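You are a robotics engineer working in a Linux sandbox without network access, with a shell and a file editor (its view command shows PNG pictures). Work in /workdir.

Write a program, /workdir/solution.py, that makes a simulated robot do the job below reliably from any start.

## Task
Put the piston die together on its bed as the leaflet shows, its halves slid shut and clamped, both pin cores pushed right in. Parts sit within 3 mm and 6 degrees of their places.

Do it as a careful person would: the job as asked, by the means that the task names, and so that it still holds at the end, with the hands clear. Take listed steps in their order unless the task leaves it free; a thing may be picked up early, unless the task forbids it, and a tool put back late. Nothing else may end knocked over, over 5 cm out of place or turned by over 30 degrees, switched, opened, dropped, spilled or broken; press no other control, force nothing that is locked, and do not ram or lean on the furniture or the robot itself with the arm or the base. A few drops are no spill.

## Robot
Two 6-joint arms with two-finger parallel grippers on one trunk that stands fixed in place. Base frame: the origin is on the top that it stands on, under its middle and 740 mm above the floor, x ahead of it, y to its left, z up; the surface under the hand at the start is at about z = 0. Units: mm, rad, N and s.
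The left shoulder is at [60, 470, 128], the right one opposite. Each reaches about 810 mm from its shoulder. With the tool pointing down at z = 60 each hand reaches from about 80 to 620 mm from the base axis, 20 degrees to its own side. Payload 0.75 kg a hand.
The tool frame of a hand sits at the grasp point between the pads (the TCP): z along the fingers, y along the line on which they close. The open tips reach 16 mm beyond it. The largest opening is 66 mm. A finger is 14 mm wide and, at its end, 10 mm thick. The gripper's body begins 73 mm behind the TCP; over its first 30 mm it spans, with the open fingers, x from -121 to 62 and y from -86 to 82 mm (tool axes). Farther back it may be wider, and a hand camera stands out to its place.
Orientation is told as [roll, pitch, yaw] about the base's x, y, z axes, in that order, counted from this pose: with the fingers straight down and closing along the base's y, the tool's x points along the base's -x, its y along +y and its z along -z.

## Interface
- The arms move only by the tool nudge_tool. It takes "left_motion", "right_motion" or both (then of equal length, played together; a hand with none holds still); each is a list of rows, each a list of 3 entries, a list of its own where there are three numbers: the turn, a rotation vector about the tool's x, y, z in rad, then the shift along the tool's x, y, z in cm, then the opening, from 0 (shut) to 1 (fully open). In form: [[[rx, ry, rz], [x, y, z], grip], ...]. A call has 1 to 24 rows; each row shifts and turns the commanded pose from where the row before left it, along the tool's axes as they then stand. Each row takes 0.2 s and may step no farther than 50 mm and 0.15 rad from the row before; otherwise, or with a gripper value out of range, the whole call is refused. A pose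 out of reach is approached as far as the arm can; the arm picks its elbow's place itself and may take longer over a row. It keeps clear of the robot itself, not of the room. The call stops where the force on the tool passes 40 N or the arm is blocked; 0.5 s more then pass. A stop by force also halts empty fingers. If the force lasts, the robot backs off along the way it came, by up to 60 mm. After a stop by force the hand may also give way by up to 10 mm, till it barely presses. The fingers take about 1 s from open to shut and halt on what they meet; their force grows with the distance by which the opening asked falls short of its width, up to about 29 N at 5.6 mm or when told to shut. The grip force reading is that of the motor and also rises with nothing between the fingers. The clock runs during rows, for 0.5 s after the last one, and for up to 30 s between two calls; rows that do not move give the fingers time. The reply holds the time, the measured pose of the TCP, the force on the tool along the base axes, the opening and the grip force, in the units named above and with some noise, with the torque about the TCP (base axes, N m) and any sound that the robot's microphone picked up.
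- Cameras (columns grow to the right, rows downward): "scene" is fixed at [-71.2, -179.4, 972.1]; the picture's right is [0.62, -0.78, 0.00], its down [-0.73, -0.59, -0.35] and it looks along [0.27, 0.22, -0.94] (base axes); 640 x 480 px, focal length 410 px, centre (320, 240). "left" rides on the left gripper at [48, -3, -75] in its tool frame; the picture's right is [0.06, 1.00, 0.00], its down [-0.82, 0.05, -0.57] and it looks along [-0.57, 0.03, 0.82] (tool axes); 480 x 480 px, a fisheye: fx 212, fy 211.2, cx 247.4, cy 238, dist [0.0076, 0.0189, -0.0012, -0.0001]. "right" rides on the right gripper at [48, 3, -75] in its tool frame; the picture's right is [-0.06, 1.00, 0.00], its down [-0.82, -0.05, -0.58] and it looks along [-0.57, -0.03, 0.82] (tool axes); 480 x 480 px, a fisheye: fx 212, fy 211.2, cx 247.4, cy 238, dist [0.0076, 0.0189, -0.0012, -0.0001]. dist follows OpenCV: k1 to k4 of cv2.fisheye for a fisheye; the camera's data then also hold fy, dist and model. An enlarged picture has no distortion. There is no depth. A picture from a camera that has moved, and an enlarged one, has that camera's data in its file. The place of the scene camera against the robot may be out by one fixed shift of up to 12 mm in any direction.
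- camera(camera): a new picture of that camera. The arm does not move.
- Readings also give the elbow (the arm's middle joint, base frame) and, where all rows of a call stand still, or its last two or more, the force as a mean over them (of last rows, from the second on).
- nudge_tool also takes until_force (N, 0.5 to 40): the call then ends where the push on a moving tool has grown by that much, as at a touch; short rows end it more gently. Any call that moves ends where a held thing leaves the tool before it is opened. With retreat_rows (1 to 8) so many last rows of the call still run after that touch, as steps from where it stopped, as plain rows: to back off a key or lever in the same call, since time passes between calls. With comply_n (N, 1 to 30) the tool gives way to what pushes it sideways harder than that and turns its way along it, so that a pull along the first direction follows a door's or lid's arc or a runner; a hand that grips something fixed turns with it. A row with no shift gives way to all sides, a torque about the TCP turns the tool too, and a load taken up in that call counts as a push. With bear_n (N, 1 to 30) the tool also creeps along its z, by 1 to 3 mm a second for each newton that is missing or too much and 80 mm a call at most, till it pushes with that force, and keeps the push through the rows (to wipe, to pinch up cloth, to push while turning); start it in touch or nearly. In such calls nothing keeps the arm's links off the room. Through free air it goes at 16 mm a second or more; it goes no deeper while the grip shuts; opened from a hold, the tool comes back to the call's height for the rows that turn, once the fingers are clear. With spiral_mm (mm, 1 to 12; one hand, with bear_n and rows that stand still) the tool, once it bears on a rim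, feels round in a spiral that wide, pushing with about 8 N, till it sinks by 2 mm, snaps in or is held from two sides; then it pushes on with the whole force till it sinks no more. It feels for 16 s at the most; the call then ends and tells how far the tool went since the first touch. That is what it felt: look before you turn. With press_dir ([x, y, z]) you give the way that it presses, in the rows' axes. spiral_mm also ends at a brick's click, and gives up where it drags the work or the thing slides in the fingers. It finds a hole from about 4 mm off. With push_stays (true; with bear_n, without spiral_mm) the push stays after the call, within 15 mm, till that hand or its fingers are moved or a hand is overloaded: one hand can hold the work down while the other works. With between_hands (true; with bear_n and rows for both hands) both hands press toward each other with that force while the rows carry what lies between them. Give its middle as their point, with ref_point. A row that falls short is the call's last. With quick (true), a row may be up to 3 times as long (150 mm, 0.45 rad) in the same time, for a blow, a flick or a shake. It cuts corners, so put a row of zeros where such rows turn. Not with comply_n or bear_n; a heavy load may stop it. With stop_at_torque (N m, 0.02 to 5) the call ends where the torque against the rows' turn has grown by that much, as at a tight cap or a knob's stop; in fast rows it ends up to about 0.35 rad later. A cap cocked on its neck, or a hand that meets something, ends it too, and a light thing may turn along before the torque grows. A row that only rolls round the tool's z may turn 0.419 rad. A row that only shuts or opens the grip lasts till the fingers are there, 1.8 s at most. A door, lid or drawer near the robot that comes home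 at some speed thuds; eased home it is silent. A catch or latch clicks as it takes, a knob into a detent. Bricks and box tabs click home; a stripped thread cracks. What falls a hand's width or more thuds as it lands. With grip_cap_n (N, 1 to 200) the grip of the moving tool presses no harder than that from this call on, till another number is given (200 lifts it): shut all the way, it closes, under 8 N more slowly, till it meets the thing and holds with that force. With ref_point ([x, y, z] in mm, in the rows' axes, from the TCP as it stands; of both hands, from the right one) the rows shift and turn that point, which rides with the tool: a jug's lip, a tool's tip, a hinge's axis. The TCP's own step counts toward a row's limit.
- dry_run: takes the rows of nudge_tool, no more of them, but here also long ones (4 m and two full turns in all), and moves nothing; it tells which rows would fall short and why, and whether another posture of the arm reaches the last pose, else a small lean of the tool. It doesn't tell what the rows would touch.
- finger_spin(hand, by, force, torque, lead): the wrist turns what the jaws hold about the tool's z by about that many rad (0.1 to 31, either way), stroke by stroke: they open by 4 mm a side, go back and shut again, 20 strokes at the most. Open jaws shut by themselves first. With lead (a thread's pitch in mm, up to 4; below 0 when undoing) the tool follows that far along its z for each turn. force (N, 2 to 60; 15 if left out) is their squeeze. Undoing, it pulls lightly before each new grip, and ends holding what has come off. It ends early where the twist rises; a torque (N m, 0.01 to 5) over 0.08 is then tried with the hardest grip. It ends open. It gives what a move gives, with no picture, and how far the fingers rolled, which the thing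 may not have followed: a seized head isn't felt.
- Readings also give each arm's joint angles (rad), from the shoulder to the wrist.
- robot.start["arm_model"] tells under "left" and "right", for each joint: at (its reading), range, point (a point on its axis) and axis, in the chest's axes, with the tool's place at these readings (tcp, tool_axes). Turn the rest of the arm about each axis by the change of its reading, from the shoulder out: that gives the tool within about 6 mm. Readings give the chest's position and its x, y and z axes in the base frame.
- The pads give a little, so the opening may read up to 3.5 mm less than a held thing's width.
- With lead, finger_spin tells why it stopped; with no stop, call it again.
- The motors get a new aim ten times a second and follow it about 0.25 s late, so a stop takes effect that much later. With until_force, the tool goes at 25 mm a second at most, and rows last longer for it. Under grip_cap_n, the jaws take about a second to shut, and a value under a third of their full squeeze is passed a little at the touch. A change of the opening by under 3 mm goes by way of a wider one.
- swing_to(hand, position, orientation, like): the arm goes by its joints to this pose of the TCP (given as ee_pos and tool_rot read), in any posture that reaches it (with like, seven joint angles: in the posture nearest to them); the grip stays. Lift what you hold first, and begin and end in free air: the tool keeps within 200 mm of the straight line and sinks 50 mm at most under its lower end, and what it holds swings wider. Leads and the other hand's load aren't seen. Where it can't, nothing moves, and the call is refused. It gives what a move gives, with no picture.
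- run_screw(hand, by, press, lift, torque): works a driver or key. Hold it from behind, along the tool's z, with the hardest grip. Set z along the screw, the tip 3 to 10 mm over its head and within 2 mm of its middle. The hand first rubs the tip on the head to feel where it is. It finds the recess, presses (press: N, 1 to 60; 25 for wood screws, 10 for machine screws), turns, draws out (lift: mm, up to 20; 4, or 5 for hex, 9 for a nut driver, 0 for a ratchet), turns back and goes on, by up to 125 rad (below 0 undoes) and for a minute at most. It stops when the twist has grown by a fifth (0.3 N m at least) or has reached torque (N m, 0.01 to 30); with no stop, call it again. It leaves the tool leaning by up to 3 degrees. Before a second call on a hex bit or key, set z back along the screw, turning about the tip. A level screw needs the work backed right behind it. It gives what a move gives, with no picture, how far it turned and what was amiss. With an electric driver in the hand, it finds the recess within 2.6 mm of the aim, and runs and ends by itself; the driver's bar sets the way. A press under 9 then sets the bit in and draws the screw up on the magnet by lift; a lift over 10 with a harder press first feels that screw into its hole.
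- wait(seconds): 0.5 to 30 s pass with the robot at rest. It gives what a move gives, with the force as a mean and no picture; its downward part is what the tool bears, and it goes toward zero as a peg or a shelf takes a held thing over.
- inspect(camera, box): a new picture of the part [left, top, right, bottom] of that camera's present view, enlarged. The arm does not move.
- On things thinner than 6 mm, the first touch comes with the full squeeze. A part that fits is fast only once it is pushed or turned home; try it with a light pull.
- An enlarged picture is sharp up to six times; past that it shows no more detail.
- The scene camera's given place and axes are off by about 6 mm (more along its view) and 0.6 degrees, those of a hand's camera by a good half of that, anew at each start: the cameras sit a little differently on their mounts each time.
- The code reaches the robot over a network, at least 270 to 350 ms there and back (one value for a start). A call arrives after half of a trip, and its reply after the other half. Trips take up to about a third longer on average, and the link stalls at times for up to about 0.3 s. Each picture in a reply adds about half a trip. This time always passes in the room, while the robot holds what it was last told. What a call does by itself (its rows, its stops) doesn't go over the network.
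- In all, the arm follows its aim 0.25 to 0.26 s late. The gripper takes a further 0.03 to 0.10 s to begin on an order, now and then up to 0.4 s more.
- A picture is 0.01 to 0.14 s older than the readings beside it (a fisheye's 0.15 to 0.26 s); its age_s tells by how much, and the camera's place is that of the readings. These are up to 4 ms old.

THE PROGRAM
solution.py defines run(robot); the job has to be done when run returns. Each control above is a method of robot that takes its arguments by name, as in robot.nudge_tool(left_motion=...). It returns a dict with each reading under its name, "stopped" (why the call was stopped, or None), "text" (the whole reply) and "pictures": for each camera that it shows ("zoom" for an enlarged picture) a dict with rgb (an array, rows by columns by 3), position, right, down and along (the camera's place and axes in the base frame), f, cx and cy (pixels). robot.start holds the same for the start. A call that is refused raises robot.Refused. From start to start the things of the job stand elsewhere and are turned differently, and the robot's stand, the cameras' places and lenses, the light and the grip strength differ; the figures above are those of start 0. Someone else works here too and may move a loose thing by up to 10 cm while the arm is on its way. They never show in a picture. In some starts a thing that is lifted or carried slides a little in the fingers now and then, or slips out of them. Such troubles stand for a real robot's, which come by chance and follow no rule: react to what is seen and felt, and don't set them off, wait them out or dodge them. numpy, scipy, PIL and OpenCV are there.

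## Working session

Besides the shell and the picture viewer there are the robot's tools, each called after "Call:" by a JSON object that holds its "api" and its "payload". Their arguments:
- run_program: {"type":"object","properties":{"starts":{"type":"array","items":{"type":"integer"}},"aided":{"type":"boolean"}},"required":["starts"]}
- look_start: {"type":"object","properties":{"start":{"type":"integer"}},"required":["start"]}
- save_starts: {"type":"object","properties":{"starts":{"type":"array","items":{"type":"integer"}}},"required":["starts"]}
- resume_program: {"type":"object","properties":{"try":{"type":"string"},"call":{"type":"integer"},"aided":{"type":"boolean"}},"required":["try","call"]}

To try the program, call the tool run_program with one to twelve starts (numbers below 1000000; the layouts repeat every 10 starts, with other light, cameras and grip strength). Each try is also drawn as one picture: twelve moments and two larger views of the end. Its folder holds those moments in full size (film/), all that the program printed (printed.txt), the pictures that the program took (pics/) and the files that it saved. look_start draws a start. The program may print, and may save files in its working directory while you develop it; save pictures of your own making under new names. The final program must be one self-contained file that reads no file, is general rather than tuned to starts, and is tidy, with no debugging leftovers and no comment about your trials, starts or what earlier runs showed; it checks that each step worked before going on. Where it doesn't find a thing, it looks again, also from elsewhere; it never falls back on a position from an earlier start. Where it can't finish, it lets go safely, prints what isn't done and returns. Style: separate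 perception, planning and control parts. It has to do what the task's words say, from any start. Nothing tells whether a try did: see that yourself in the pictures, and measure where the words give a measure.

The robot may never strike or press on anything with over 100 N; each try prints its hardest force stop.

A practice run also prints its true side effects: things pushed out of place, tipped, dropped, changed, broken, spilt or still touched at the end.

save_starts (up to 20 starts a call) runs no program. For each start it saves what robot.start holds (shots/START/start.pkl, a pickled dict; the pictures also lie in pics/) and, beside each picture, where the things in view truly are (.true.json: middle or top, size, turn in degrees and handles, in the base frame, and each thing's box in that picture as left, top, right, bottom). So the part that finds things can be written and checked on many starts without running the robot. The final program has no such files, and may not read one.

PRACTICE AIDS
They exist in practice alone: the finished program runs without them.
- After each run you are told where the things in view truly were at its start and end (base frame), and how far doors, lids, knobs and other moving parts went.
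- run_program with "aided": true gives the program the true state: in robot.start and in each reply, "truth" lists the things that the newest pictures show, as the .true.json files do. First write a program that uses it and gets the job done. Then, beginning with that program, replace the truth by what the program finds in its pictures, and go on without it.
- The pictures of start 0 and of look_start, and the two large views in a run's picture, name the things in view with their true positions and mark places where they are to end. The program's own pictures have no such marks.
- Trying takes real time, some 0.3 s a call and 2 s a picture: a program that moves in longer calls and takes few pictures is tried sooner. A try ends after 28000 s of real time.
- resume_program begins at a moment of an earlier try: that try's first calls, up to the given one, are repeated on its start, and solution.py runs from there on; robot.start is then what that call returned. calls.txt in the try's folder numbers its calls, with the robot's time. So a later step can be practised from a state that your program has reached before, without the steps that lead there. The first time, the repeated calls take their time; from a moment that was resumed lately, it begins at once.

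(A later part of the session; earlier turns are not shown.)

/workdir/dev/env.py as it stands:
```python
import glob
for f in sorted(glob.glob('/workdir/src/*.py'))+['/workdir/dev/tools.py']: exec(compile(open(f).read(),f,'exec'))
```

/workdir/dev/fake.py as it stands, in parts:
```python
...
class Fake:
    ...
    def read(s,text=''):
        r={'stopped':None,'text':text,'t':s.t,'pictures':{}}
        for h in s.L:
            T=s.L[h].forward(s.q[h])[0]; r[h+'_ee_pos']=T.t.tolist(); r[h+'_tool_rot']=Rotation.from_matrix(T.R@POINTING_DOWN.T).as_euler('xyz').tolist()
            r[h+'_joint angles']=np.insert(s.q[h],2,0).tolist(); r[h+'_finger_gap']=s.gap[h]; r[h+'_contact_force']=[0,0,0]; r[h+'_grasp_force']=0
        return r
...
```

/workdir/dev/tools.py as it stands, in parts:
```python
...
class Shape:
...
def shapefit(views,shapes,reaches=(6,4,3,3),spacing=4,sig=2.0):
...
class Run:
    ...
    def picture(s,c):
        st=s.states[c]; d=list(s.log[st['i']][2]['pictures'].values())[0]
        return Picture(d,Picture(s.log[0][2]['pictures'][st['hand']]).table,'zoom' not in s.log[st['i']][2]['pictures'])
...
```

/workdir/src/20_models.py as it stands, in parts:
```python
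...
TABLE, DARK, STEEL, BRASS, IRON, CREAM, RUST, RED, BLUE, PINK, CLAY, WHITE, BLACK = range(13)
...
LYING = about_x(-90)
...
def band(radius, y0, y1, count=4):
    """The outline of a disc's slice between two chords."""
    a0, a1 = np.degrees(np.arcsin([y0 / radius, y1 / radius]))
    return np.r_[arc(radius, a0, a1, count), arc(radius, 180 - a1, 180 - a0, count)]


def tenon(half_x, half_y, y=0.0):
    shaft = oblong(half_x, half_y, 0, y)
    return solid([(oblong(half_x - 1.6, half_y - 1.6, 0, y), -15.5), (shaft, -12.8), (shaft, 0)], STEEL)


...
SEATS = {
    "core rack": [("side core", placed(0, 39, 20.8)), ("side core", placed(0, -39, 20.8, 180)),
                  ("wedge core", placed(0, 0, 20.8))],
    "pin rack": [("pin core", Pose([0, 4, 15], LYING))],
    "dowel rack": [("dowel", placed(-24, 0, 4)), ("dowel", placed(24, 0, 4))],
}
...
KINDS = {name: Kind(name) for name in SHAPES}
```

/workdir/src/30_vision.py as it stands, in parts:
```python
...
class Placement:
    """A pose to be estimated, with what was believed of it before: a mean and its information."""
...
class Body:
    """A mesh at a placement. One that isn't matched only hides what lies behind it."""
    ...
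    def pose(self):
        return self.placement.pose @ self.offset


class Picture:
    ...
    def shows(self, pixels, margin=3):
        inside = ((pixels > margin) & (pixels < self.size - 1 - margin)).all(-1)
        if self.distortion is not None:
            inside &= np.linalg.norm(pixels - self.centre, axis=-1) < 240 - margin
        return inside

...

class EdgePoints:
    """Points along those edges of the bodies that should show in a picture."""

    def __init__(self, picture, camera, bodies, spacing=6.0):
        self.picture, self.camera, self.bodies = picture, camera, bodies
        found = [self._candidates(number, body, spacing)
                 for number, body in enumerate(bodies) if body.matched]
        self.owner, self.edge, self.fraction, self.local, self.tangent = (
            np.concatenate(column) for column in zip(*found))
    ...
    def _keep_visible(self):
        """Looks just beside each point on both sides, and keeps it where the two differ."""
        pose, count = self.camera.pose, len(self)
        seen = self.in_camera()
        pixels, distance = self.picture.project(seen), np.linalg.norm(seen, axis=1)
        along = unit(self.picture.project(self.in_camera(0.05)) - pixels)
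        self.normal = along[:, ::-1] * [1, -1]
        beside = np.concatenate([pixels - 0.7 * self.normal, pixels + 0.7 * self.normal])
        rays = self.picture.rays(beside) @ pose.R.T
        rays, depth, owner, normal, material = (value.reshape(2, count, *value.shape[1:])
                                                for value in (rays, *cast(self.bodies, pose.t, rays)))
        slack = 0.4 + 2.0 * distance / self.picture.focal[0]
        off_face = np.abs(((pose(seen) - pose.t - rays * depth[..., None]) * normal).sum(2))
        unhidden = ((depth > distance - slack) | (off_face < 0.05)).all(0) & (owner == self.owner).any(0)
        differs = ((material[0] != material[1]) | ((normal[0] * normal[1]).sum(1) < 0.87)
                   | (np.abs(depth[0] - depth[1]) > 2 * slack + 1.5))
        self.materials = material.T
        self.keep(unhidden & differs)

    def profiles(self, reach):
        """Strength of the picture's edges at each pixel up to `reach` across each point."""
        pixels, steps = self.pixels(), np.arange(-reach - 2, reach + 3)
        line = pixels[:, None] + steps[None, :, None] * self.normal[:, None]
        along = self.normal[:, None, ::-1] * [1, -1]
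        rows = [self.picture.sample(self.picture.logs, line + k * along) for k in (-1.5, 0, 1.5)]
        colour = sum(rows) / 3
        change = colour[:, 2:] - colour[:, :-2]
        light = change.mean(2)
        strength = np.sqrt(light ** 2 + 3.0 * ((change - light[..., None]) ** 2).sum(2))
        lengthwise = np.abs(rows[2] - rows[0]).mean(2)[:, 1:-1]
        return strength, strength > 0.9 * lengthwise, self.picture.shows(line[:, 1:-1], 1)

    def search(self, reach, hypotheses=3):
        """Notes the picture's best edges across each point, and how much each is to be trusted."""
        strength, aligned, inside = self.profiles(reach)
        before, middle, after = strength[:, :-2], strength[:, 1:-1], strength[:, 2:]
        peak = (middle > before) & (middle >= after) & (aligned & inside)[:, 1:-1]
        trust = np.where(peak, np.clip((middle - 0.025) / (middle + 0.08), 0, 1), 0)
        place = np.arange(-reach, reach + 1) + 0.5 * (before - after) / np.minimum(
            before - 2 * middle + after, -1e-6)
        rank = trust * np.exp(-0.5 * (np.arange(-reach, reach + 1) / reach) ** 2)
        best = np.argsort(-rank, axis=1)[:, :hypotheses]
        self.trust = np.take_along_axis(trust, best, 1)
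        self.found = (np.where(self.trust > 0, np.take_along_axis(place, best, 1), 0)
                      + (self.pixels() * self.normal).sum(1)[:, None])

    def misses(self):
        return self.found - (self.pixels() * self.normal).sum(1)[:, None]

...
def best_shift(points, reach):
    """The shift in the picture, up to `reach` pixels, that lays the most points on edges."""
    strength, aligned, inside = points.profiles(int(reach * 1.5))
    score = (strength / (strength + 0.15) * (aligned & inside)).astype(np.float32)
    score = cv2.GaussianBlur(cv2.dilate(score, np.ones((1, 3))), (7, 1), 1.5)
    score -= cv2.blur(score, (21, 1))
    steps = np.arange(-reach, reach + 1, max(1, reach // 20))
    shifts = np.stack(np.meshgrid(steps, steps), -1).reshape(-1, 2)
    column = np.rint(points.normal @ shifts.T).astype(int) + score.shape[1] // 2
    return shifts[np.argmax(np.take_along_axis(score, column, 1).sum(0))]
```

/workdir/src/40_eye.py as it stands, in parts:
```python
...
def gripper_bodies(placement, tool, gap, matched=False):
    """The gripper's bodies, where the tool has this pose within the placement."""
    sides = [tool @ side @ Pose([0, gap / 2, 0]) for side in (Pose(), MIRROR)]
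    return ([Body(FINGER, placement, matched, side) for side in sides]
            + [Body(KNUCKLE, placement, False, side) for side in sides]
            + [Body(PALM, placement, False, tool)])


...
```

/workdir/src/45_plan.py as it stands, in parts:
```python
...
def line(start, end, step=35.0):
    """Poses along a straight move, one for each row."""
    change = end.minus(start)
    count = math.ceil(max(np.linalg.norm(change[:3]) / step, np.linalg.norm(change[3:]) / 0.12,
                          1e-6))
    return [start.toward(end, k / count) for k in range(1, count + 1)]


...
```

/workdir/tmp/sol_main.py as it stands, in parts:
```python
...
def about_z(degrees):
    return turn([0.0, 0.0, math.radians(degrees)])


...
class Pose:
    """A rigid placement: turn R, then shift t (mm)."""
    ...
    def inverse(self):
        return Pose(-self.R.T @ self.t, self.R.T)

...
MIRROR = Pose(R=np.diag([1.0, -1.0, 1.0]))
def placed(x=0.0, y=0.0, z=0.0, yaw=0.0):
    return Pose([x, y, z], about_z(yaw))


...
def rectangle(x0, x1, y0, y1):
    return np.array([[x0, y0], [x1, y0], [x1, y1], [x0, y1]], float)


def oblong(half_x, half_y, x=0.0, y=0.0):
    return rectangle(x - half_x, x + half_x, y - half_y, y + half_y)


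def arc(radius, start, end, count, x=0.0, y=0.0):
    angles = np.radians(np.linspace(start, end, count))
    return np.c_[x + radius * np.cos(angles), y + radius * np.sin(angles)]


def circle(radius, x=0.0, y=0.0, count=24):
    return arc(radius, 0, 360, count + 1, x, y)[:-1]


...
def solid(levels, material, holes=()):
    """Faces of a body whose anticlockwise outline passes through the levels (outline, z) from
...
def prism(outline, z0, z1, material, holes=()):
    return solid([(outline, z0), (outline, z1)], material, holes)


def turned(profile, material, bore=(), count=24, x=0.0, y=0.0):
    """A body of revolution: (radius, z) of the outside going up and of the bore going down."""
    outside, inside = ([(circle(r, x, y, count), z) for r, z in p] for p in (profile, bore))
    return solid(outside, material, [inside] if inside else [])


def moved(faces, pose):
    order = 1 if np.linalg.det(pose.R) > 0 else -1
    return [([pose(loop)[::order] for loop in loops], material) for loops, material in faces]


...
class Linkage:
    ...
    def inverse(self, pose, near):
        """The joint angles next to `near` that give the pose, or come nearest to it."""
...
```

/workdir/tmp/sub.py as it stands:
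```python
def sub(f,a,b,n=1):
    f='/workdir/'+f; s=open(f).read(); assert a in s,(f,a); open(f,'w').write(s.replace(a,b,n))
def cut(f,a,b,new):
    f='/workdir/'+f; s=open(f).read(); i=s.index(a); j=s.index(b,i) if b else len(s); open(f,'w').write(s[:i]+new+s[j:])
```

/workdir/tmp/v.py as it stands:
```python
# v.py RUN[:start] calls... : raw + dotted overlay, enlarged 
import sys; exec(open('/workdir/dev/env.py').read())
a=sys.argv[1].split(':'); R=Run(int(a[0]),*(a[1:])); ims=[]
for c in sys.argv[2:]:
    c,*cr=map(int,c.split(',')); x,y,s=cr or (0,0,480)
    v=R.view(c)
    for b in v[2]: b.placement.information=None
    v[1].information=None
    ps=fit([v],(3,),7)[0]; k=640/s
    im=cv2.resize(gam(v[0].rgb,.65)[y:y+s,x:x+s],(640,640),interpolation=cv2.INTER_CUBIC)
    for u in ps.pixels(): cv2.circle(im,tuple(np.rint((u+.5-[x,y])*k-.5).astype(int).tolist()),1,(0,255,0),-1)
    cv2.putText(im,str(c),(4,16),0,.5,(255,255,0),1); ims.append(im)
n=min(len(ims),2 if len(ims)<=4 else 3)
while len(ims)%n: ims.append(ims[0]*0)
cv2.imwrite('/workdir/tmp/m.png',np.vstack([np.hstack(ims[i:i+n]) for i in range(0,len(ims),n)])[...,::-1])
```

View /workdir/tmp/m.png

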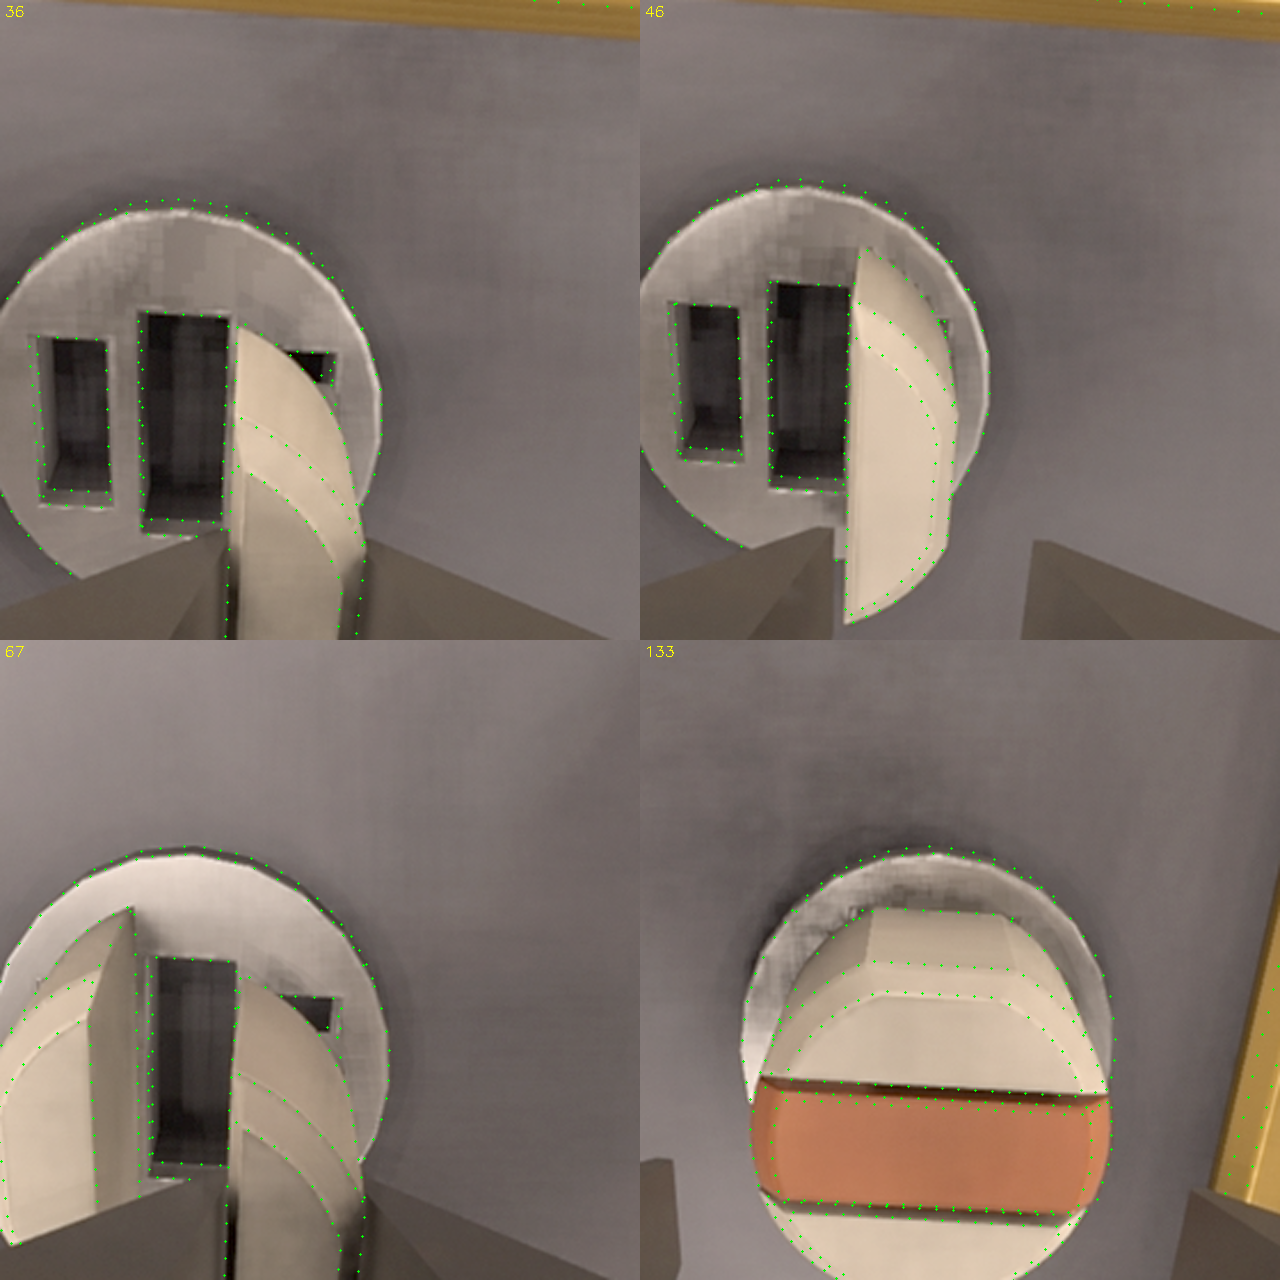

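```bash
cd /workdir && python tmp/v.py 22 200 273 306,60,160,320 337,110,200,280 282,60,100,360 96 && cat dev/truth.py && grep -n "truly" -r runs/022_start1/*.txt | head -2 | cut -c1-200; ls runs/022_start1 | grep -v ov_
```

```text
import json,pickle
MESH={k:Mesh(v) for k,v in SHAPES.items()}
def true_poses(start,T=None):
    T=T or json.load(open(f'/workdir/shots/{start%10}/pics/000_scene.true.json'))['things']; dy=T[2]['centre'][1]-320; out=[]
    out.append(('bed',placed(210,dy)))
    for n,p in (('core rack',placed(275,320+dy)),('pin rack',placed(170,286+dy)),('pin rack',placed(170,-286+dy,0,180)),('dowel rack',placed(230,-385+dy))):
        out.append((n,p)); out+=[(k,p@s) for k,s in SEATS[n]]
    for t in T:
        n=t['name']; x,y,z=t['centre']; yaw=t['yaw']+90
        if n=='left die half': out.append(('left half',placed(x,y,0,yaw)@Pose([12,-22,0])))
        elif n=='right die half': out.append(('right half',placed(x,y,0,yaw)@Pose([12,22,0])))
        elif n=='die clamp': out.append(('clamp',placed(x,y,0,yaw)))
        elif n=='crown die': out.append((n,placed(x,y,0,yaw)@Pose([-5,0,0])))
        elif n in SHAPES and n not in('side core','wedge core','pin core','dowel'): out.append((n,placed(x,y,0,yaw)))
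    return out
def grip_bodies(gap,pl,off=Pose(),matched=False):
    out=[]
    for m in (Pose(),MIRROR):
        o=off@m@Pose([0,gap/2,0]); out+=[Body(FINGER,pl,matched,o),Body(KNUCKLE,pl,False,o)]
    return out+[Body(PALM,pl,False,off)]
calls.txt
ck0.pkl
ck1.pkl
ck2.pkl
ck3.pkl
ck4.pkl
ck5.pkl
ck6.pkl
ck7.pkl
ck8.pkl
film
film.png
log.pkl
pics
printed.txt
solution.py
states.pkl
```

View /workdir/tmp/m.png

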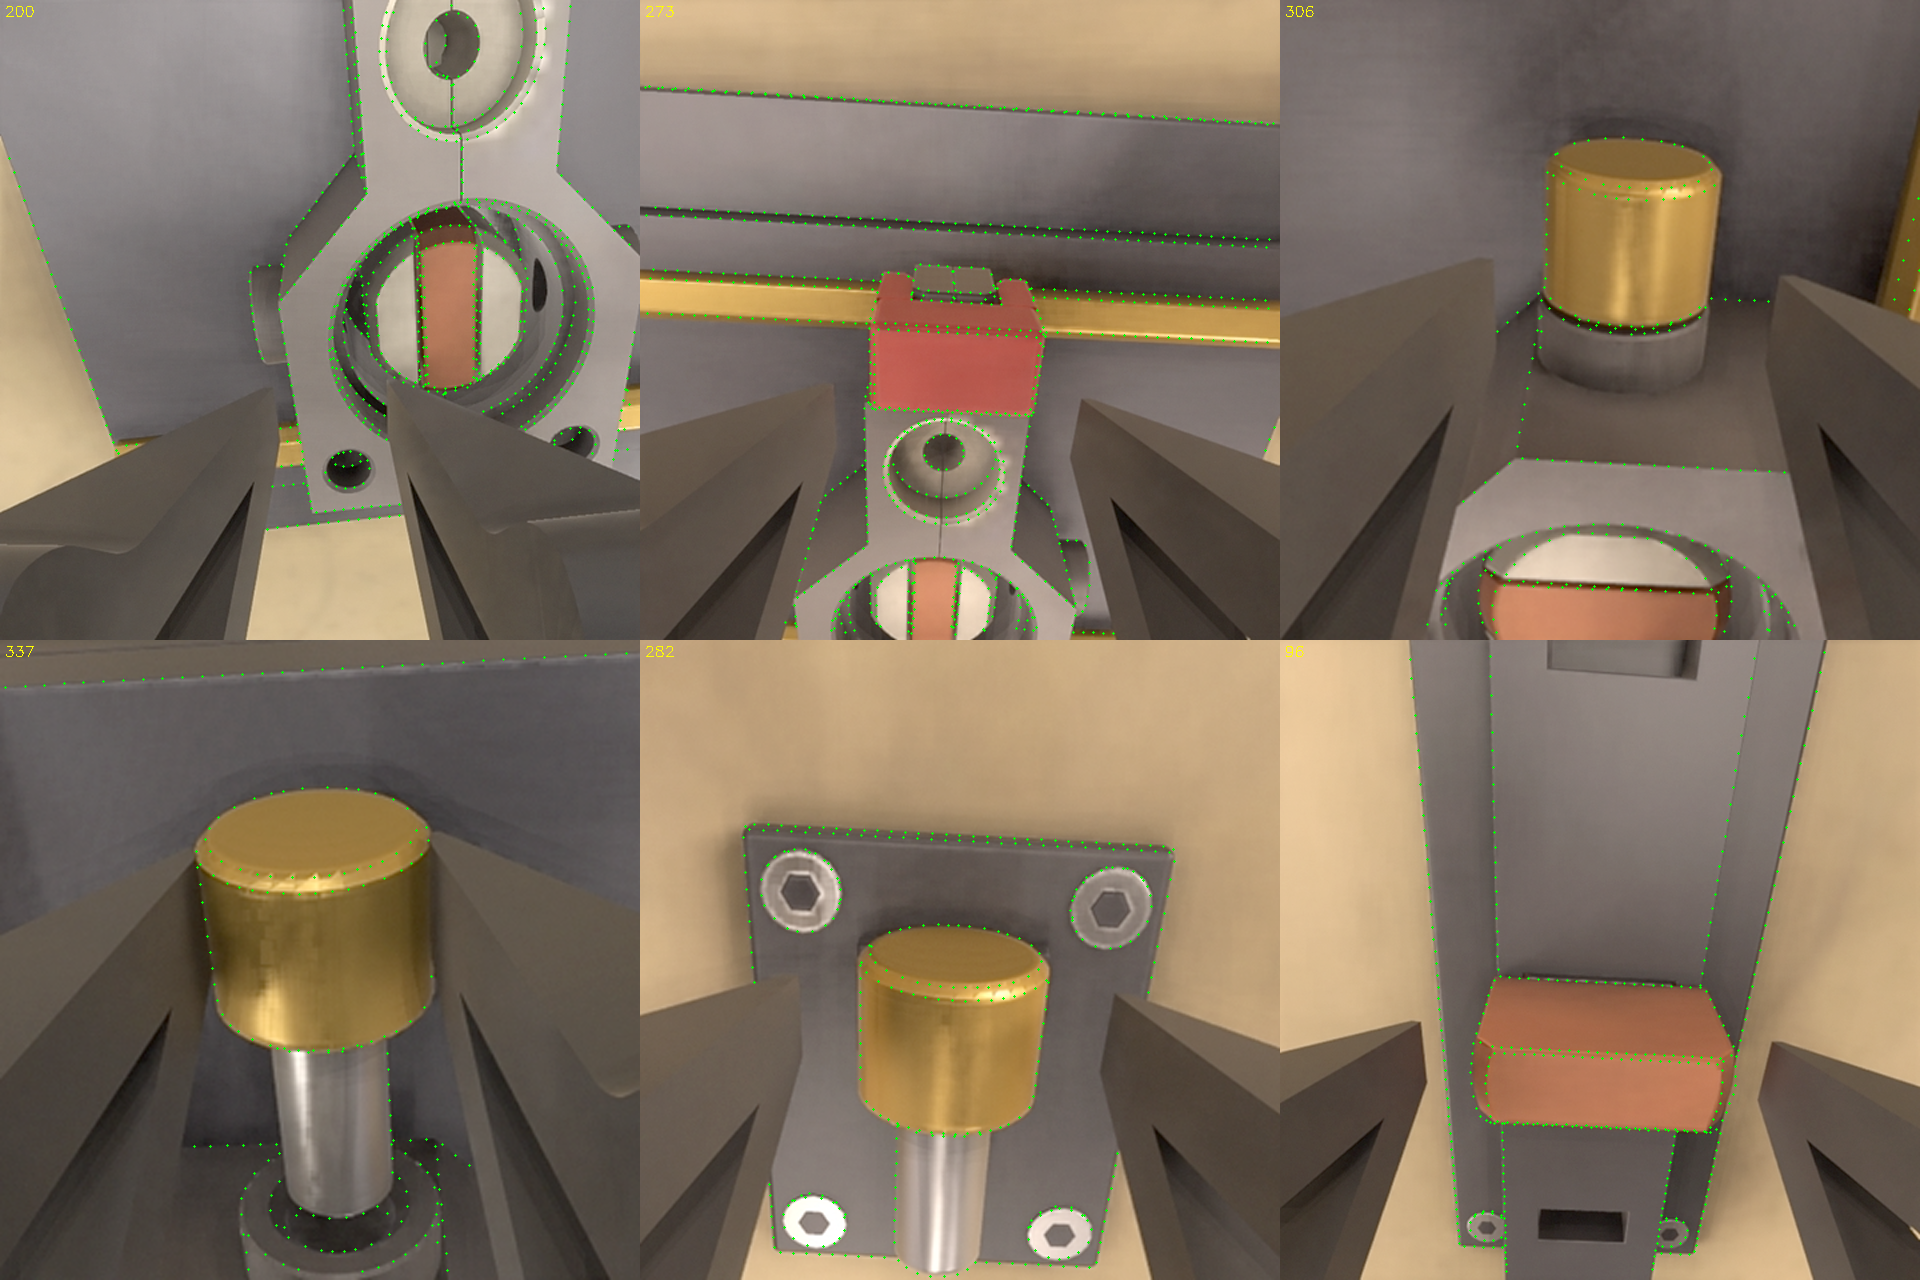

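```bash
cd /workdir && cat > tmp/e2.py <<'P'
from sub import *
sub('src/30_vision.py',"unhidden = ((depth > distance - slack) | (off_face < 0.05)).all(0) & (owner == self.owner).any(0)",
"""own = owner == self.owner
        unhidden = ((depth > distance - slack) | (off_face < np.where(own, 0.8, 0.05))).all(0) & own.any(0)""")
P
(cd tmp && python e2.py); cat > dev/ba.py <<'P'
"""Joint shape refinement on logged close-ups with known true poses."""
exec(open('/workdir/dev/env.py').read())
def bed(x0=114.7,x1=89.5,hy=97.85,h1=10.1,x2=89.7,x3=64.0,top=21.1,ra=77.2,rb=68.8,rc=42.95,rd=51.4,ry=95.85,rt=29.2,dr=23.5,dt=26.3,wx=13.0,wy=4.96,sx=9.77,sy=4.26,so=12.83,bx0=103.9,bx1=79.1,by=87.,br=5.0,bh=.7):
    sockets=[[(oblong(*s),dt),(oblong(*s),top+.5)] for s in ((wx,wy),(sx,sy,0,so),(sx,sy,0,-so))]
    return (prism(rectangle(-x0,x1,-hy,hy),0,h1,DARK)+prism(rectangle(-x2,x3,-hy,hy),h1,top,DARK)+prism(rectangle(-ra,-rb,-ry,ry),top,rt,BRASS)+prism(rectangle(rc,rd,-ry,ry),top,rt,BRASS)
      +prism(circle(dr,count=28),top,dt,STEEL,sockets)+[f for x in (-bx0,bx1) for y in (-by,by) for f in turned([(br,h1),(br,h1+bh)],STEEL,count=12,x=x,y=y)])
def bol(bx,by,z,br,bh): return [f for x in (-bx,bx) for y in (-by,by) for f in turned([(br,z),(br,z+bh)],STEEL,count=12,x=x,y=y)]
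def crack(px=31.8,py=74.9,h=3.,bx=23.8,by=67.,kx=17.8,kh=19.,br=5.,bh=.7,wx=13.,wy=4.96,sx=9.77,sy=4.26,so=51.8):
    sockets=[[(oblong(*s),kh),(oblong(*s),kh-8)] for s in ((wx,wy),(sx,sy,0,so),(sx,sy,0,-so))]
    return prism(oblong(px,py),0,h,DARK)+bol(bx,by,h,br,bh)+prism(oblong(kx,py),h,kh,DARK,sockets)
def prack(px=25.7,py=31.8,h=3.,bx=19.,by=25.,br=5.,bh=.7): return prism(oblong(px,py),0,h,DARK)+bol(bx,by,h,br,bh)
def drack(px=51.6,py=17.9,h=3.,bx=44.,by=10.,kx=36.9,ky=12.8,kh=12.9,br=5.,bh=.7): return prism(oblong(px,py),0,h,DARK)+bol(bx,by,h,br,bh)+prism(oblong(kx,ky),h,kh,DARK)
def side(r=18.8,y0=6.45,y1=17.35,rt=16.45,y2=15.4,z0=0.,z1=27.2,z2=30.2):
    return solid([(band(r,y0,y1,5),z0),(band(r,y0,y1,5),z1),(band(rt,y0,y2,5),z2)],CREAM)+tenon(9.3,3.8,12.8)
def wedge(r=19.1,hy=5.9,rn=17.2,rt=16.6,ty=5.3,z0=0.,z1=27.,z2=29.4,z3=30.):
    b=band(r,-hy,hy,3); return solid([(b,z0),(b,z1),(band(rn,-hy,hy,3),z2),(band(rt,-ty,ty,3),z3)],RUST)+tenon(12.5,4.5)
def half_(x1=40.,y1=35.9,xa=12.,xb=30.,y2=17.,x0=66.,y0=0.,sx=50.,bore=23.9,sprue=4.7,zl=37.6,cb=26.5,pk=12.3,cb2=27.2,pk2=13.4,zc=46.6,H=47.6,dr=5.3,dx=28.8,dy=26.,t0=87.9,t1=61.8,ty=7.7,ty2=5.7,tz0=26.,tz1=43.4,tz2=45.4,br=11.1,by=43.9,bb=7.8,bz=19.4,foot=0.,bx=0.):
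    def outline(b,s): return np.r_[[[x1,0],[x1,y1],[-xa,y1],[-xb,y2],[-x0,y2],[-x0,0]],arc(s,180,0,9,-sx),arc(b,180,0,13)]
    hole=[(circle(dr,dx,dy,14),z) for z in (H,38.5)]
    f=prism(outline(bore,sprue),foot,zl,IRON)+solid([(outline(cb,pk),zl),(outline(cb,pk),zc),(outline(cb2,pk2),H)],IRON,[hole])
    for a,b in ((-t0,-x0),(x1,t1)): f+=solid([(rectangle(a,b,0,ty),tz0),(rectangle(a,b,0,ty),tz1),(rectangle(a,b,0,ty2),tz2)],IRON)
    return f+moved(turned([(br,y1),(br,by)],IRON,[(bb,by),(bb,36.9)],20),Pose([bx,0,bz],LYING))
def clamp(hx=7.9,hy=15.,tx=7.1,ty=14.2,zb=18.4,z1=32.6,z2=33.4,fy=10.7,ly=8.6,lz=3.6):
    f=solid([(oblong(hx,hy),zb),(oblong(hx,hy),z1),(oblong(tx,ty),z2)],RED); leg=rectangle(-hx,hx,ly,hy)
    for yaw in (0,180): f+=moved(solid([(rectangle(-hx,hx,fy,hy),0),(leg,lz),(leg,zb)],RED),placed(yaw=yaw))
    return f
def pin(r0=4.6,l0=26.,r=6.,l1=24.6,ha=9.6,h=10.6,z0=0.,z1=1.,z2=17.,z3=18.,hb=9.6):
    return turned([(r0,-l0),(r,-l1),(r,z0)],STEEL,count=20)+turned([(ha,z0),(h,z1),(h,z2),(hb,z3)],BRASS)
def dowel(r0=3.8,r=4.95,z1=1.15,z2=28.6,z3=29.7): return turned([(r0,0),(r,z1),(r,z2),(r0,z3)],STEEL,count=20)
def ring(r=25.9,z1=8.9,rt=25.3,z2=9.5,it=21.8,i=21.2): return turned([(r,0),(r,z1),(rt,z2)],BLACK,[(it,z2),(i,z1),(i,0)],32)
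def foam(r=12.,z1=15.7,rt=11.2,z2=16.5): return turned([(r,0),(r,z1),(rt,z2)],PINK)
def crown(R=31.,er=10.4,ex=29.,ey=26.,hr=6.06,p=9.3,cr=18.85,z1=22.6,ct=18.1,z2=23.4,it=14.5,i=13.35,z3=22.4,zf=9.8,b=8.4):
    o=np.r_[arc(R,92,268,15),arc(er,-92,0,6,ex,-ey),arc(er,0,92,6,ex,ey)]
    return prism(o,0,p,BLUE,[[(circle(hr,ex,y,14),z) for z in (p,0)] for y in (-ey,ey)])+turned([(cr,p),(cr,z1),(ct,z2)],BLUE,[(it,z2),(i,z3),(i,zf),(b,zf),(b,p+.05)],28)
def cup(r0=16.,z1=18.,r2=20.5,z2=32.,r3=21.05,z3=39.7,it=17.95,ib=12.): return turned([(r0,0),(r0,z1),(r2,z2),(r3,z3)],CLAY,[(it,z3),(ib,2)],28)
def sleeve(r=13.05,z1=34.9,rt=12.45,z2=35.5,i=7.9): return turned([(r,0),(r,z1),(rt,z2)],WHITE,[(i,z2),(i,0)],28)
class Mirrored:
    def __init__(s,shape): s.shape=shape
    def body(s,pl,**k): return s.shape.body(pl,offset=MIRROR,**k)
SH={'bed':Shape(bed),'core rack':Shape(crack),'pin rack':Shape(prack),'dowel rack':Shape(drack),'side core':Shape(side),'wedge core':Shape(wedge),'left half':Shape(half_,fixed=('y0',)),'clamp':Shape(clamp),'pin core':Shape(pin),
    'dowel':Shape(dowel),'ring insert':Shape(ring),'foam filter':Shape(foam),'crown die':Shape(crown),'pouring cup':Shape(cup),'feeder sleeve':Shape(sleeve)}
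shapes=list(SH.values()); SH['right half']=Mirrored(SH['left half'])
REST={'side core':28,'wedge core':28,'left half':22,'right half':22,'clamp':50,'pin core':42,'dowel':57,'ring insert':60,'foam filter':60,'crown die':70,'pouring cup':70,'feeder sleeve':80}
RACKZ={'side core':21,'wedge core':21,'pin core':15,'dowel':4}
def views_of(n,start='*',last=9999,first=0):
    R=Run(n,start); out=[]; shared={}; cs=[c for c in sorted(R.states) if first<=c<=last]
    wide=lambda c:'zoom' not in R.log[R.states[c]['i']][2]['pictures']
    groups=[[c]+[d for d in (c-1,c+1) if d in cs] for c in cs if wide(c)]
    for g in groups:
        st=R.states[g[-1]]; cam=Placement(Pose(*st['cam']),(3,3,3,2,2,2)); bodies=[]
        bedp=[Pose(*p) for _,nm,p,_ in st['things'] if nm=='bed']
        for idx,name,p,fitted in st['things']:
            p=Pose(*p); key=(idx,fitted)
            if key not in shared:
                if name=='bed': pl=Placement(p)
                elif name in SEATS: pl=Placement(Pose(np.r_[p.t[:2],0],about_z(p.yaw)),(3,3,.01,.01,.01,2))
                elif fitted:
                    rel=bedp[0].inverse@p; tight=name in('side core','wedge core')
                    q=Pose(np.r_[p.t[:2],REST[name]],p.R if name=='pin core' else about_z(p.yaw))
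                    if tight: q=bedp[0]@placed(0,0,28,round(rel.yaw/180)*180)
                    pl=Placement(q,(.3,.3,.02,.3,.3,1) if tight else (1,1,.02 if name!='pin core' else .2,.02 if 'half' in name else .5,.02 if 'half' in name else .5,1.5))
                elif name in RACKZ and p.t[2]>2:
                    pl=Placement(Pose(np.r_[p.t[:2],RACKZ[name]],p.R),(2,2,.02,.5,.5,2))
                else: pl=Placement(Pose(np.r_[p.t[:2],0],about_z(p.yaw)),(3,3,.01,.01,.01,3))
                shared[key]=pl
            bodies.append(SH[name].body(shared[key]))
        hs=[R.states[c]['held'] for c in g if R.states[c]['held']]
        if hs: bodies.append(Body(KINDS[hs[-1][0]].mesh,cam,False,cam.pose.inverse@Pose(*hs[-1][1])))
        bodies+=gripper_bodies(cam,cam.pose.inverse@Pose(*st['tool']),st['gap'])
        out+=[(R.picture(c),cam,bodies) for c in g]
    return out,shared
P
cat > tmp/ba1.py <<'P'
exec(open('/workdir/dev/ba.py').read())
import time; t=time.time()
V=[]; S=[]
for a in ((22,'1'),(21,'9',150),(20,'0')):
    v,s=views_of(*a); V+=v; S.append(s)
print(len(V))
sets=shapefit(V,shapes,(4,3,3),4,1.0); print(time.time()-t)
for s in S:
    b=s[0,False].pose
    print({k:np.round((b.inverse@p.pose).t,1).tolist() for k,p in s.items() if k[1]})
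pickle.dump({k:s.p for k,s in SH.items() if k!='right half'},open('/workdir/tmp/ba1.pkl','wb'))
P
OMP_NUM_THREADS=2 python tmp/ba1.py
```

```text
116
bed x0=114.80, x1=89.85, hy=97.91, h1=9.66, x2=89.93, x3=64.05, top=21.30, ra=77.59, rb=69.44, rc=43.92, rd=51.68, ry=96.12, rt=29.47, dr=23.59, dt=26.28, wx=12.96, wy=5.00, sx=9.69, sy=4.16, so=12.75, bx0=104.07, bx1=79.24, by=87.27, br=5.11, bh=1.05
crack px=31.75, py=74.89, h=2.20, bx=23.97, by=67.25, kx=17.84, kh=18.84, br=5.38, bh=1.38, wx=12.83, wy=4.92, sx=9.80, sy=4.29, so=52.17
prack px=26.04, py=32.15, h=1.29, bx=19.18, by=25.15, br=5.30, bh=2.23
drack px=52.36, py=18.28, h=0.48, bx=44.12, by=10.18, kx=36.84, ky=13.21, kh=12.24, br=5.20, bh=2.16
side r=18.93, y0=6.04, y1=17.29, rt=16.76, y2=15.75, z0=-1.37, z1=26.33, z2=30.51
wedge r=19.19, hy=6.00, rn=16.61, rt=17.23, ty=6.01, z0=0.53, z1=26.32, z2=29.97, z3=29.89
half_ x1=40.03, y1=36.14, xa=11.98, xb=30.21, y2=16.90, x0=66.21, sx=50.05, bore=24.09, sprue=4.84, zl=37.68, cb=26.61, pk=12.40, cb2=26.48, pk2=13.74?, zc=46.27, H=47.07, dr=5.19, dx=28.96, dy=26.05, t0=88.24, t1=62.22, ty=8.03, ty2=6.09, tz0=26.00, tz1=43.29, tz2=45.14, br=11.44, by=43.97, bb=8.02, bz=19.83, foot=0.09, bx=-0.08
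clamp hx=7.91, hy=14.79, tx=8.07, ty=15.10, zb=18.33, z1=32.23?, z2=32.26, fy=10.64?, ly=8.19, lz=4.25?
pin r0=4.15?, l0=25.33?, r=5.62, l1=25.68?, ha=9.60?, h=10.78, z0=-0.14?, z1=-0.33?, z2=17.53?, z3=18.11?, hb=9.98
dowel r0=4.20, r=4.87, z1=1.16?, z2=27.85?, z3=27.69?
ring r=25.75, z1=7.15, rt=26.00, z2=7.32, it=21.02, i=21.32
foam r=11.74, z1=15.26, rt=11.74, z2=15.28
crown R=30.96, er=10.49?, ex=28.79?, ey=25.53?, hr=5.45?, p=8.29, cr=18.39, z1=22.04?, ct=18.54, z2=21.91, it=12.96, i=12.75?, z3=22.40?, zf=9.98?, b=8.37?
cup r0=15.77?, z1=17.91?, r2=20.69?, z2=31.96?, r3=21.43, z3=40.30?, it=17.73, ib=12.00?
sleeve r=12.87, z1=33.68?, rt=13.47, z2=34.64, i=6.99
211.69866633415222
{(9, True): [-0.2, -0.3, 28.0], (8, True): [0.3, 0.1, 28.0], (10, True): [0.2, -0.1, 28.0], (12, True): [0.4, 0.1, 22.0], (13, True): [0.4, 0.2, 22.0], (16, True): [51.4, 0.2, 50.0], (15, True): [-78.9, 0.9, 50.0], (11, True): [0.8, 44.0, 42.2]}
{(9, True): [0.1, -0.3, 28.0], (8, True): [0.2, 0.6, 28.0], (10, True): [0.3, 0.2, 28.0], (12, True): [0.6, -0.1, 22.0]}
{(9, True): [0.2, -0.4, 28.0], (8, True): [0.3, 0.3, 28.0], (10, True): [-0.1, 0.2, 28.0], (12, True): [0.3, 0.1, 22.0], (13, True): [0.3, 0.3, 22.0], (16, True): [51.4, -0.2, 50.0], (15, True): [-77.5, -0.2, 50.0]}
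```

```bash
cd /workdir && cat > tmp/e3.py <<'P'
from sub import *
sub('src/30_vision.py','''        """Strength of the picture's edges at each pixel up to `reach` across each point."""
''','''        """At each pixel up to `reach` across each point: the strength of the picture's edges,
        whether one runs the right way there, and the brightness."""
''')
sub('src/30_vision.py','''        return strength, strength > 0.9 * lengthwise, self.picture.shows(line[:, 1:-1], 1)
''','''        aligned = (strength > 0.9 * lengthwise) & self.picture.shows(line[:, 1:-1], 1)
        return strength, aligned, np.exp(colour).mean(2)
''')
cut('src/30_vision.py','        strength, aligned, inside = self.profiles(reach)','        rank = trust','''        strength, aligned, brightness = self.profiles(reach)
        middle = strength[:, 1:-1]
        peak = (middle > strength[:, :-2]) & (middle >= strength[:, 2:]) & aligned[:, 1:-1]
        trust = np.where(peak, np.clip((middle - 0.025) / (middle + 0.08), 0, 1), 0)
        steepness = np.log(strength + 1e-4) + GAMMA * np.log(brightness[:, 2:] + brightness[:, :-2])
        before, middle, after = steepness[:, :-2], steepness[:, 1:-1], steepness[:, 2:]
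        place = np.arange(-reach, reach + 1) + np.clip(
            0.5 * (before - after) / np.minimum(before - 2 * middle + after, -0.1), -1.3, 1.3)
''')
sub('src/30_vision.py','''    strength, aligned, inside = points.profiles(int(reach * 1.5))
    score = (strength / (strength + 0.15) * (aligned & inside))''','''    strength, aligned, _ = points.profiles(int(reach * 1.5))
    score = (strength / (strength + 0.15) * aligned)''')
sub('src/30_vision.py','class EdgePoints:','GAMMA = 1.0\n\n\nclass EdgePoints:')
P
(cd tmp && python e3.py); cat > tmp/ba2.py <<'P'
exec(open('/workdir/dev/ba.py').read())
GAMMA=float(sys.argv[1])
V=[]; S=[]
for a in ((22,'1'),(20,'0')):
    v,s=views_of(*a); V+=v; S.append(s)
sets=shapefit(V,shapes,(4,3,3),5,1.0)
for z in (0,1):
  X=[];Y=[]
  for p in sets:
    if (p.picture.distortion is None)!=z: continue
    m=p.misses(); k=np.abs(m).argmin(1); mm=m[np.arange(len(m)),k]; tr=p.trust[np.arange(len(m)),k]; st,al,br=p.profiles(3); c=np.log(br[:,7]/br[:,3]); ok=(abs(mm)<1.5)&(tr>.3)
    X+=list(c[ok]); Y+=list(mm[ok])
  X,Y=np.array(X),np.array(Y); print('gamma',GAMMA,'zoom',z,len(X),'slope',X@Y/(X@X),'rms',Y.std(),'within.4',(abs(Y)<.4).sum())
P
(OMP_NUM_THREADS=1 python tmp/ba2.py 1 > tmp/o1.txt &  OMP_NUM_THREADS=1 python tmp/ba2.py 2.2 > tmp/o2.txt; wait); cat tmp/o1.txt tmp/o2.txt
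```

```text
bed x0=115.05, x1=90.05, hy=98.07, h1=9.97, x2=89.94, x3=64.09, top=21.63, ra=77.45, rb=69.62, rc=43.98, rd=51.58, ry=96.15, rt=29.83, dr=23.48, dt=26.68, wx=13.07, wy=5.17, sx=9.82, sy=4.29, so=12.74, bx0=104.12, bx1=79.30, by=87.34, br=4.98, bh=0.96
crack px=32.13, py=75.28, h=1.92, bx=24.09, by=67.31, kx=17.86, kh=19.29, br=5.02, bh=2.11, wx=13.06?, wy=5.31, sx=10.08, sy=4.65, so=52.22
prack px=26.35, py=32.47, h=1.48, bx=19.15, by=25.07, br=5.01, bh=2.37
drack px=52.63, py=18.52, h=0.42, bx=44.28, by=10.17, kx=37.16, ky=13.34, kh=13.14, br=4.92, bh=2.51?
side r=18.99, y0=6.21, y1=17.30, rt=16.60, y2=15.54, z0=-1.05, z1=26.23, z2=30.59
wedge r=19.14, hy=5.89, rn=16.74, rt=16.78, ty=5.90, z0=0.46?, z1=26.73, z2=29.89, z3=30.27
half_ x1=40.01, y1=36.06, xa=11.99, xb=30.16, y2=16.89, x0=66.24, sx=50.05, bore=24.13, sprue=4.90, zl=37.95, cb=26.70, pk=12.43, cb2=26.61, pk2=13.88?, zc=46.76, H=47.47, dr=5.35, dx=29.00, dy=26.07, t0=88.22, t1=62.21, ty=8.02, ty2=6.05, tz0=26.00, tz1=43.70, tz2=45.65, br=11.44, by=44.01, bb=8.00, bz=20.21, foot=-0.05, bx=-0.07
clamp hx=7.93, hy=14.86, tx=8.04, ty=15.02, zb=18.70, z1=32.69?, z2=32.65, fy=10.57?, ly=8.34, lz=3.87?
pin r0=4.61?, l0=25.53?, r=5.25, l1=25.04?, ha=9.33?, h=10.78, z0=0.11?, z1=0.49?, z2=17.12?, z3=17.70?, hb=10.12
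dowel r0=3.94, r=4.95, z1=1.16?, z2=27.08?, z3=28.84?
ring r=26.06, z1=8.19, rt=26.16, z2=8.20, it=20.99, i=21.08
foam r=11.75, z1=15.60?, rt=11.58, z2=15.75?
crown R=31.09, er=10.35?, ex=28.72?, ey=25.73?, hr=5.80?, p=9.23?, cr=18.81, z1=23.10?, ct=18.10?, z2=22.81?, it=13.51, i=13.64?, z3=22.28?, zf=9.32?, b=8.40?
cup r0=16.08?, z1=17.98?, r2=20.72?, z2=31.94?, r3=21.46?, z3=40.03?, it=17.95?, ib=12.00?
sleeve r=13.05, z1=34.01?, rt=13.48?, z2=35.21?, i=7.95?
gamma 1.0 zoom 0 2673 slope -0.015521612664783524 rms 0.1871526475605416 within.4 2537
gamma 1.0 zoom 1 1559 slope 0.0005905405891915015 rms 0.18718508398830214 within.4 1481
bed x0=114.94, x1=90.13, hy=98.09, h1=10.48, x2=89.84, x3=64.05, top=21.95, ra=77.27, rb=69.78, rc=44.04, rd=51.47, ry=96.07, rt=29.96, dr=23.36, dt=26.92, wx=13.15, wy=5.26, sx=9.90, sy=4.43, so=12.74, bx0=103.95, bx1=79.33, by=87.24, br=4.85, bh=0.74
crack px=32.50, py=75.54, h=1.98, bx=24.10, by=67.23, kx=17.86, kh=19.78, br=4.77, bh=1.99, wx=13.49?, wy=5.26, sx=10.35, sy=4.92, so=52.16
prack px=26.68, py=32.77, h=1.51, bx=19.03, by=25.09, br=4.68, bh=2.71
drack px=53.00, py=18.78, h=0.01, bx=44.26, by=10.16, kx=37.32, ky=13.39, kh=14.08, br=4.64, bh=3.15?
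side r=19.11, y0=6.88, y1=17.38, rt=16.43, y2=15.36, z0=-1.58, z1=26.33, z2=30.36
wedge r=19.08, hy=5.82, rn=17.15?, rt=16.49?, ty=5.76, z0=0.62?, z1=26.80, z2=29.69?, z3=30.33
half_ x1=39.97, y1=35.91, xa=12.03, xb=30.24, y2=16.75, x0=66.18, sx=50.07, bore=24.09, sprue=4.94, zl=38.12, cb=26.65, pk=12.41, cb2=27.03, pk2=13.50, zc=47.00, H=47.89, dr=5.43, dx=28.97, dy=26.00, t0=88.17, t1=62.13, ty=7.93, ty2=5.94, tz0=25.97, tz1=44.16, tz2=45.96, br=11.44, by=43.95, bb=8.07, bz=20.33, foot=-0.13, bx=-0.06
clamp hx=7.86, hy=14.89, tx=7.94, ty=14.89, zb=18.94, z1=33.00, z2=32.99, fy=10.47?, ly=8.45, lz=3.74?
pin r0=4.60?, l0=26.00?, r=4.78, l1=24.78?, ha=9.22?, h=10.69, z0=0.30?, z1=0.69?, z2=17.16?, z3=17.54?, hb=10.08?
dowel r0=3.69, r=4.90, z1=1.16?, z2=27.36?, z3=29.13?
ring r=26.08, z1=9.73, rt=26.25, z2=8.87, it=20.89, i=21.00
foam r=11.61, z1=16.26?, rt=11.20?, z2=16.50?
crown R=31.06, er=10.27?, ex=28.99?, ey=25.75?, hr=6.28?, p=10.11?, cr=18.95, z1=24.04?, ct=18.53, z2=23.63?, it=14.11, i=13.53?, z3=22.38?, zf=9.51?, b=8.40?
cup r0=16.19?, z1=18.01?, r2=20.82?, z2=31.95?, r3=21.06?, z3=39.81?, it=18.02?, ib=12.00?
sleeve r=12.91, z1=33.99?, rt=13.42?, z2=35.29?, i=8.15?
gamma 2.2 zoom 0 2921 slope 0.0023264849493840286 rms 0.21893049427307343 within.4 2731
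gamma 2.2 zoom 1 2255 slope 0.09055235524444982 rms 0.2518498696141559 within.4 2001
```

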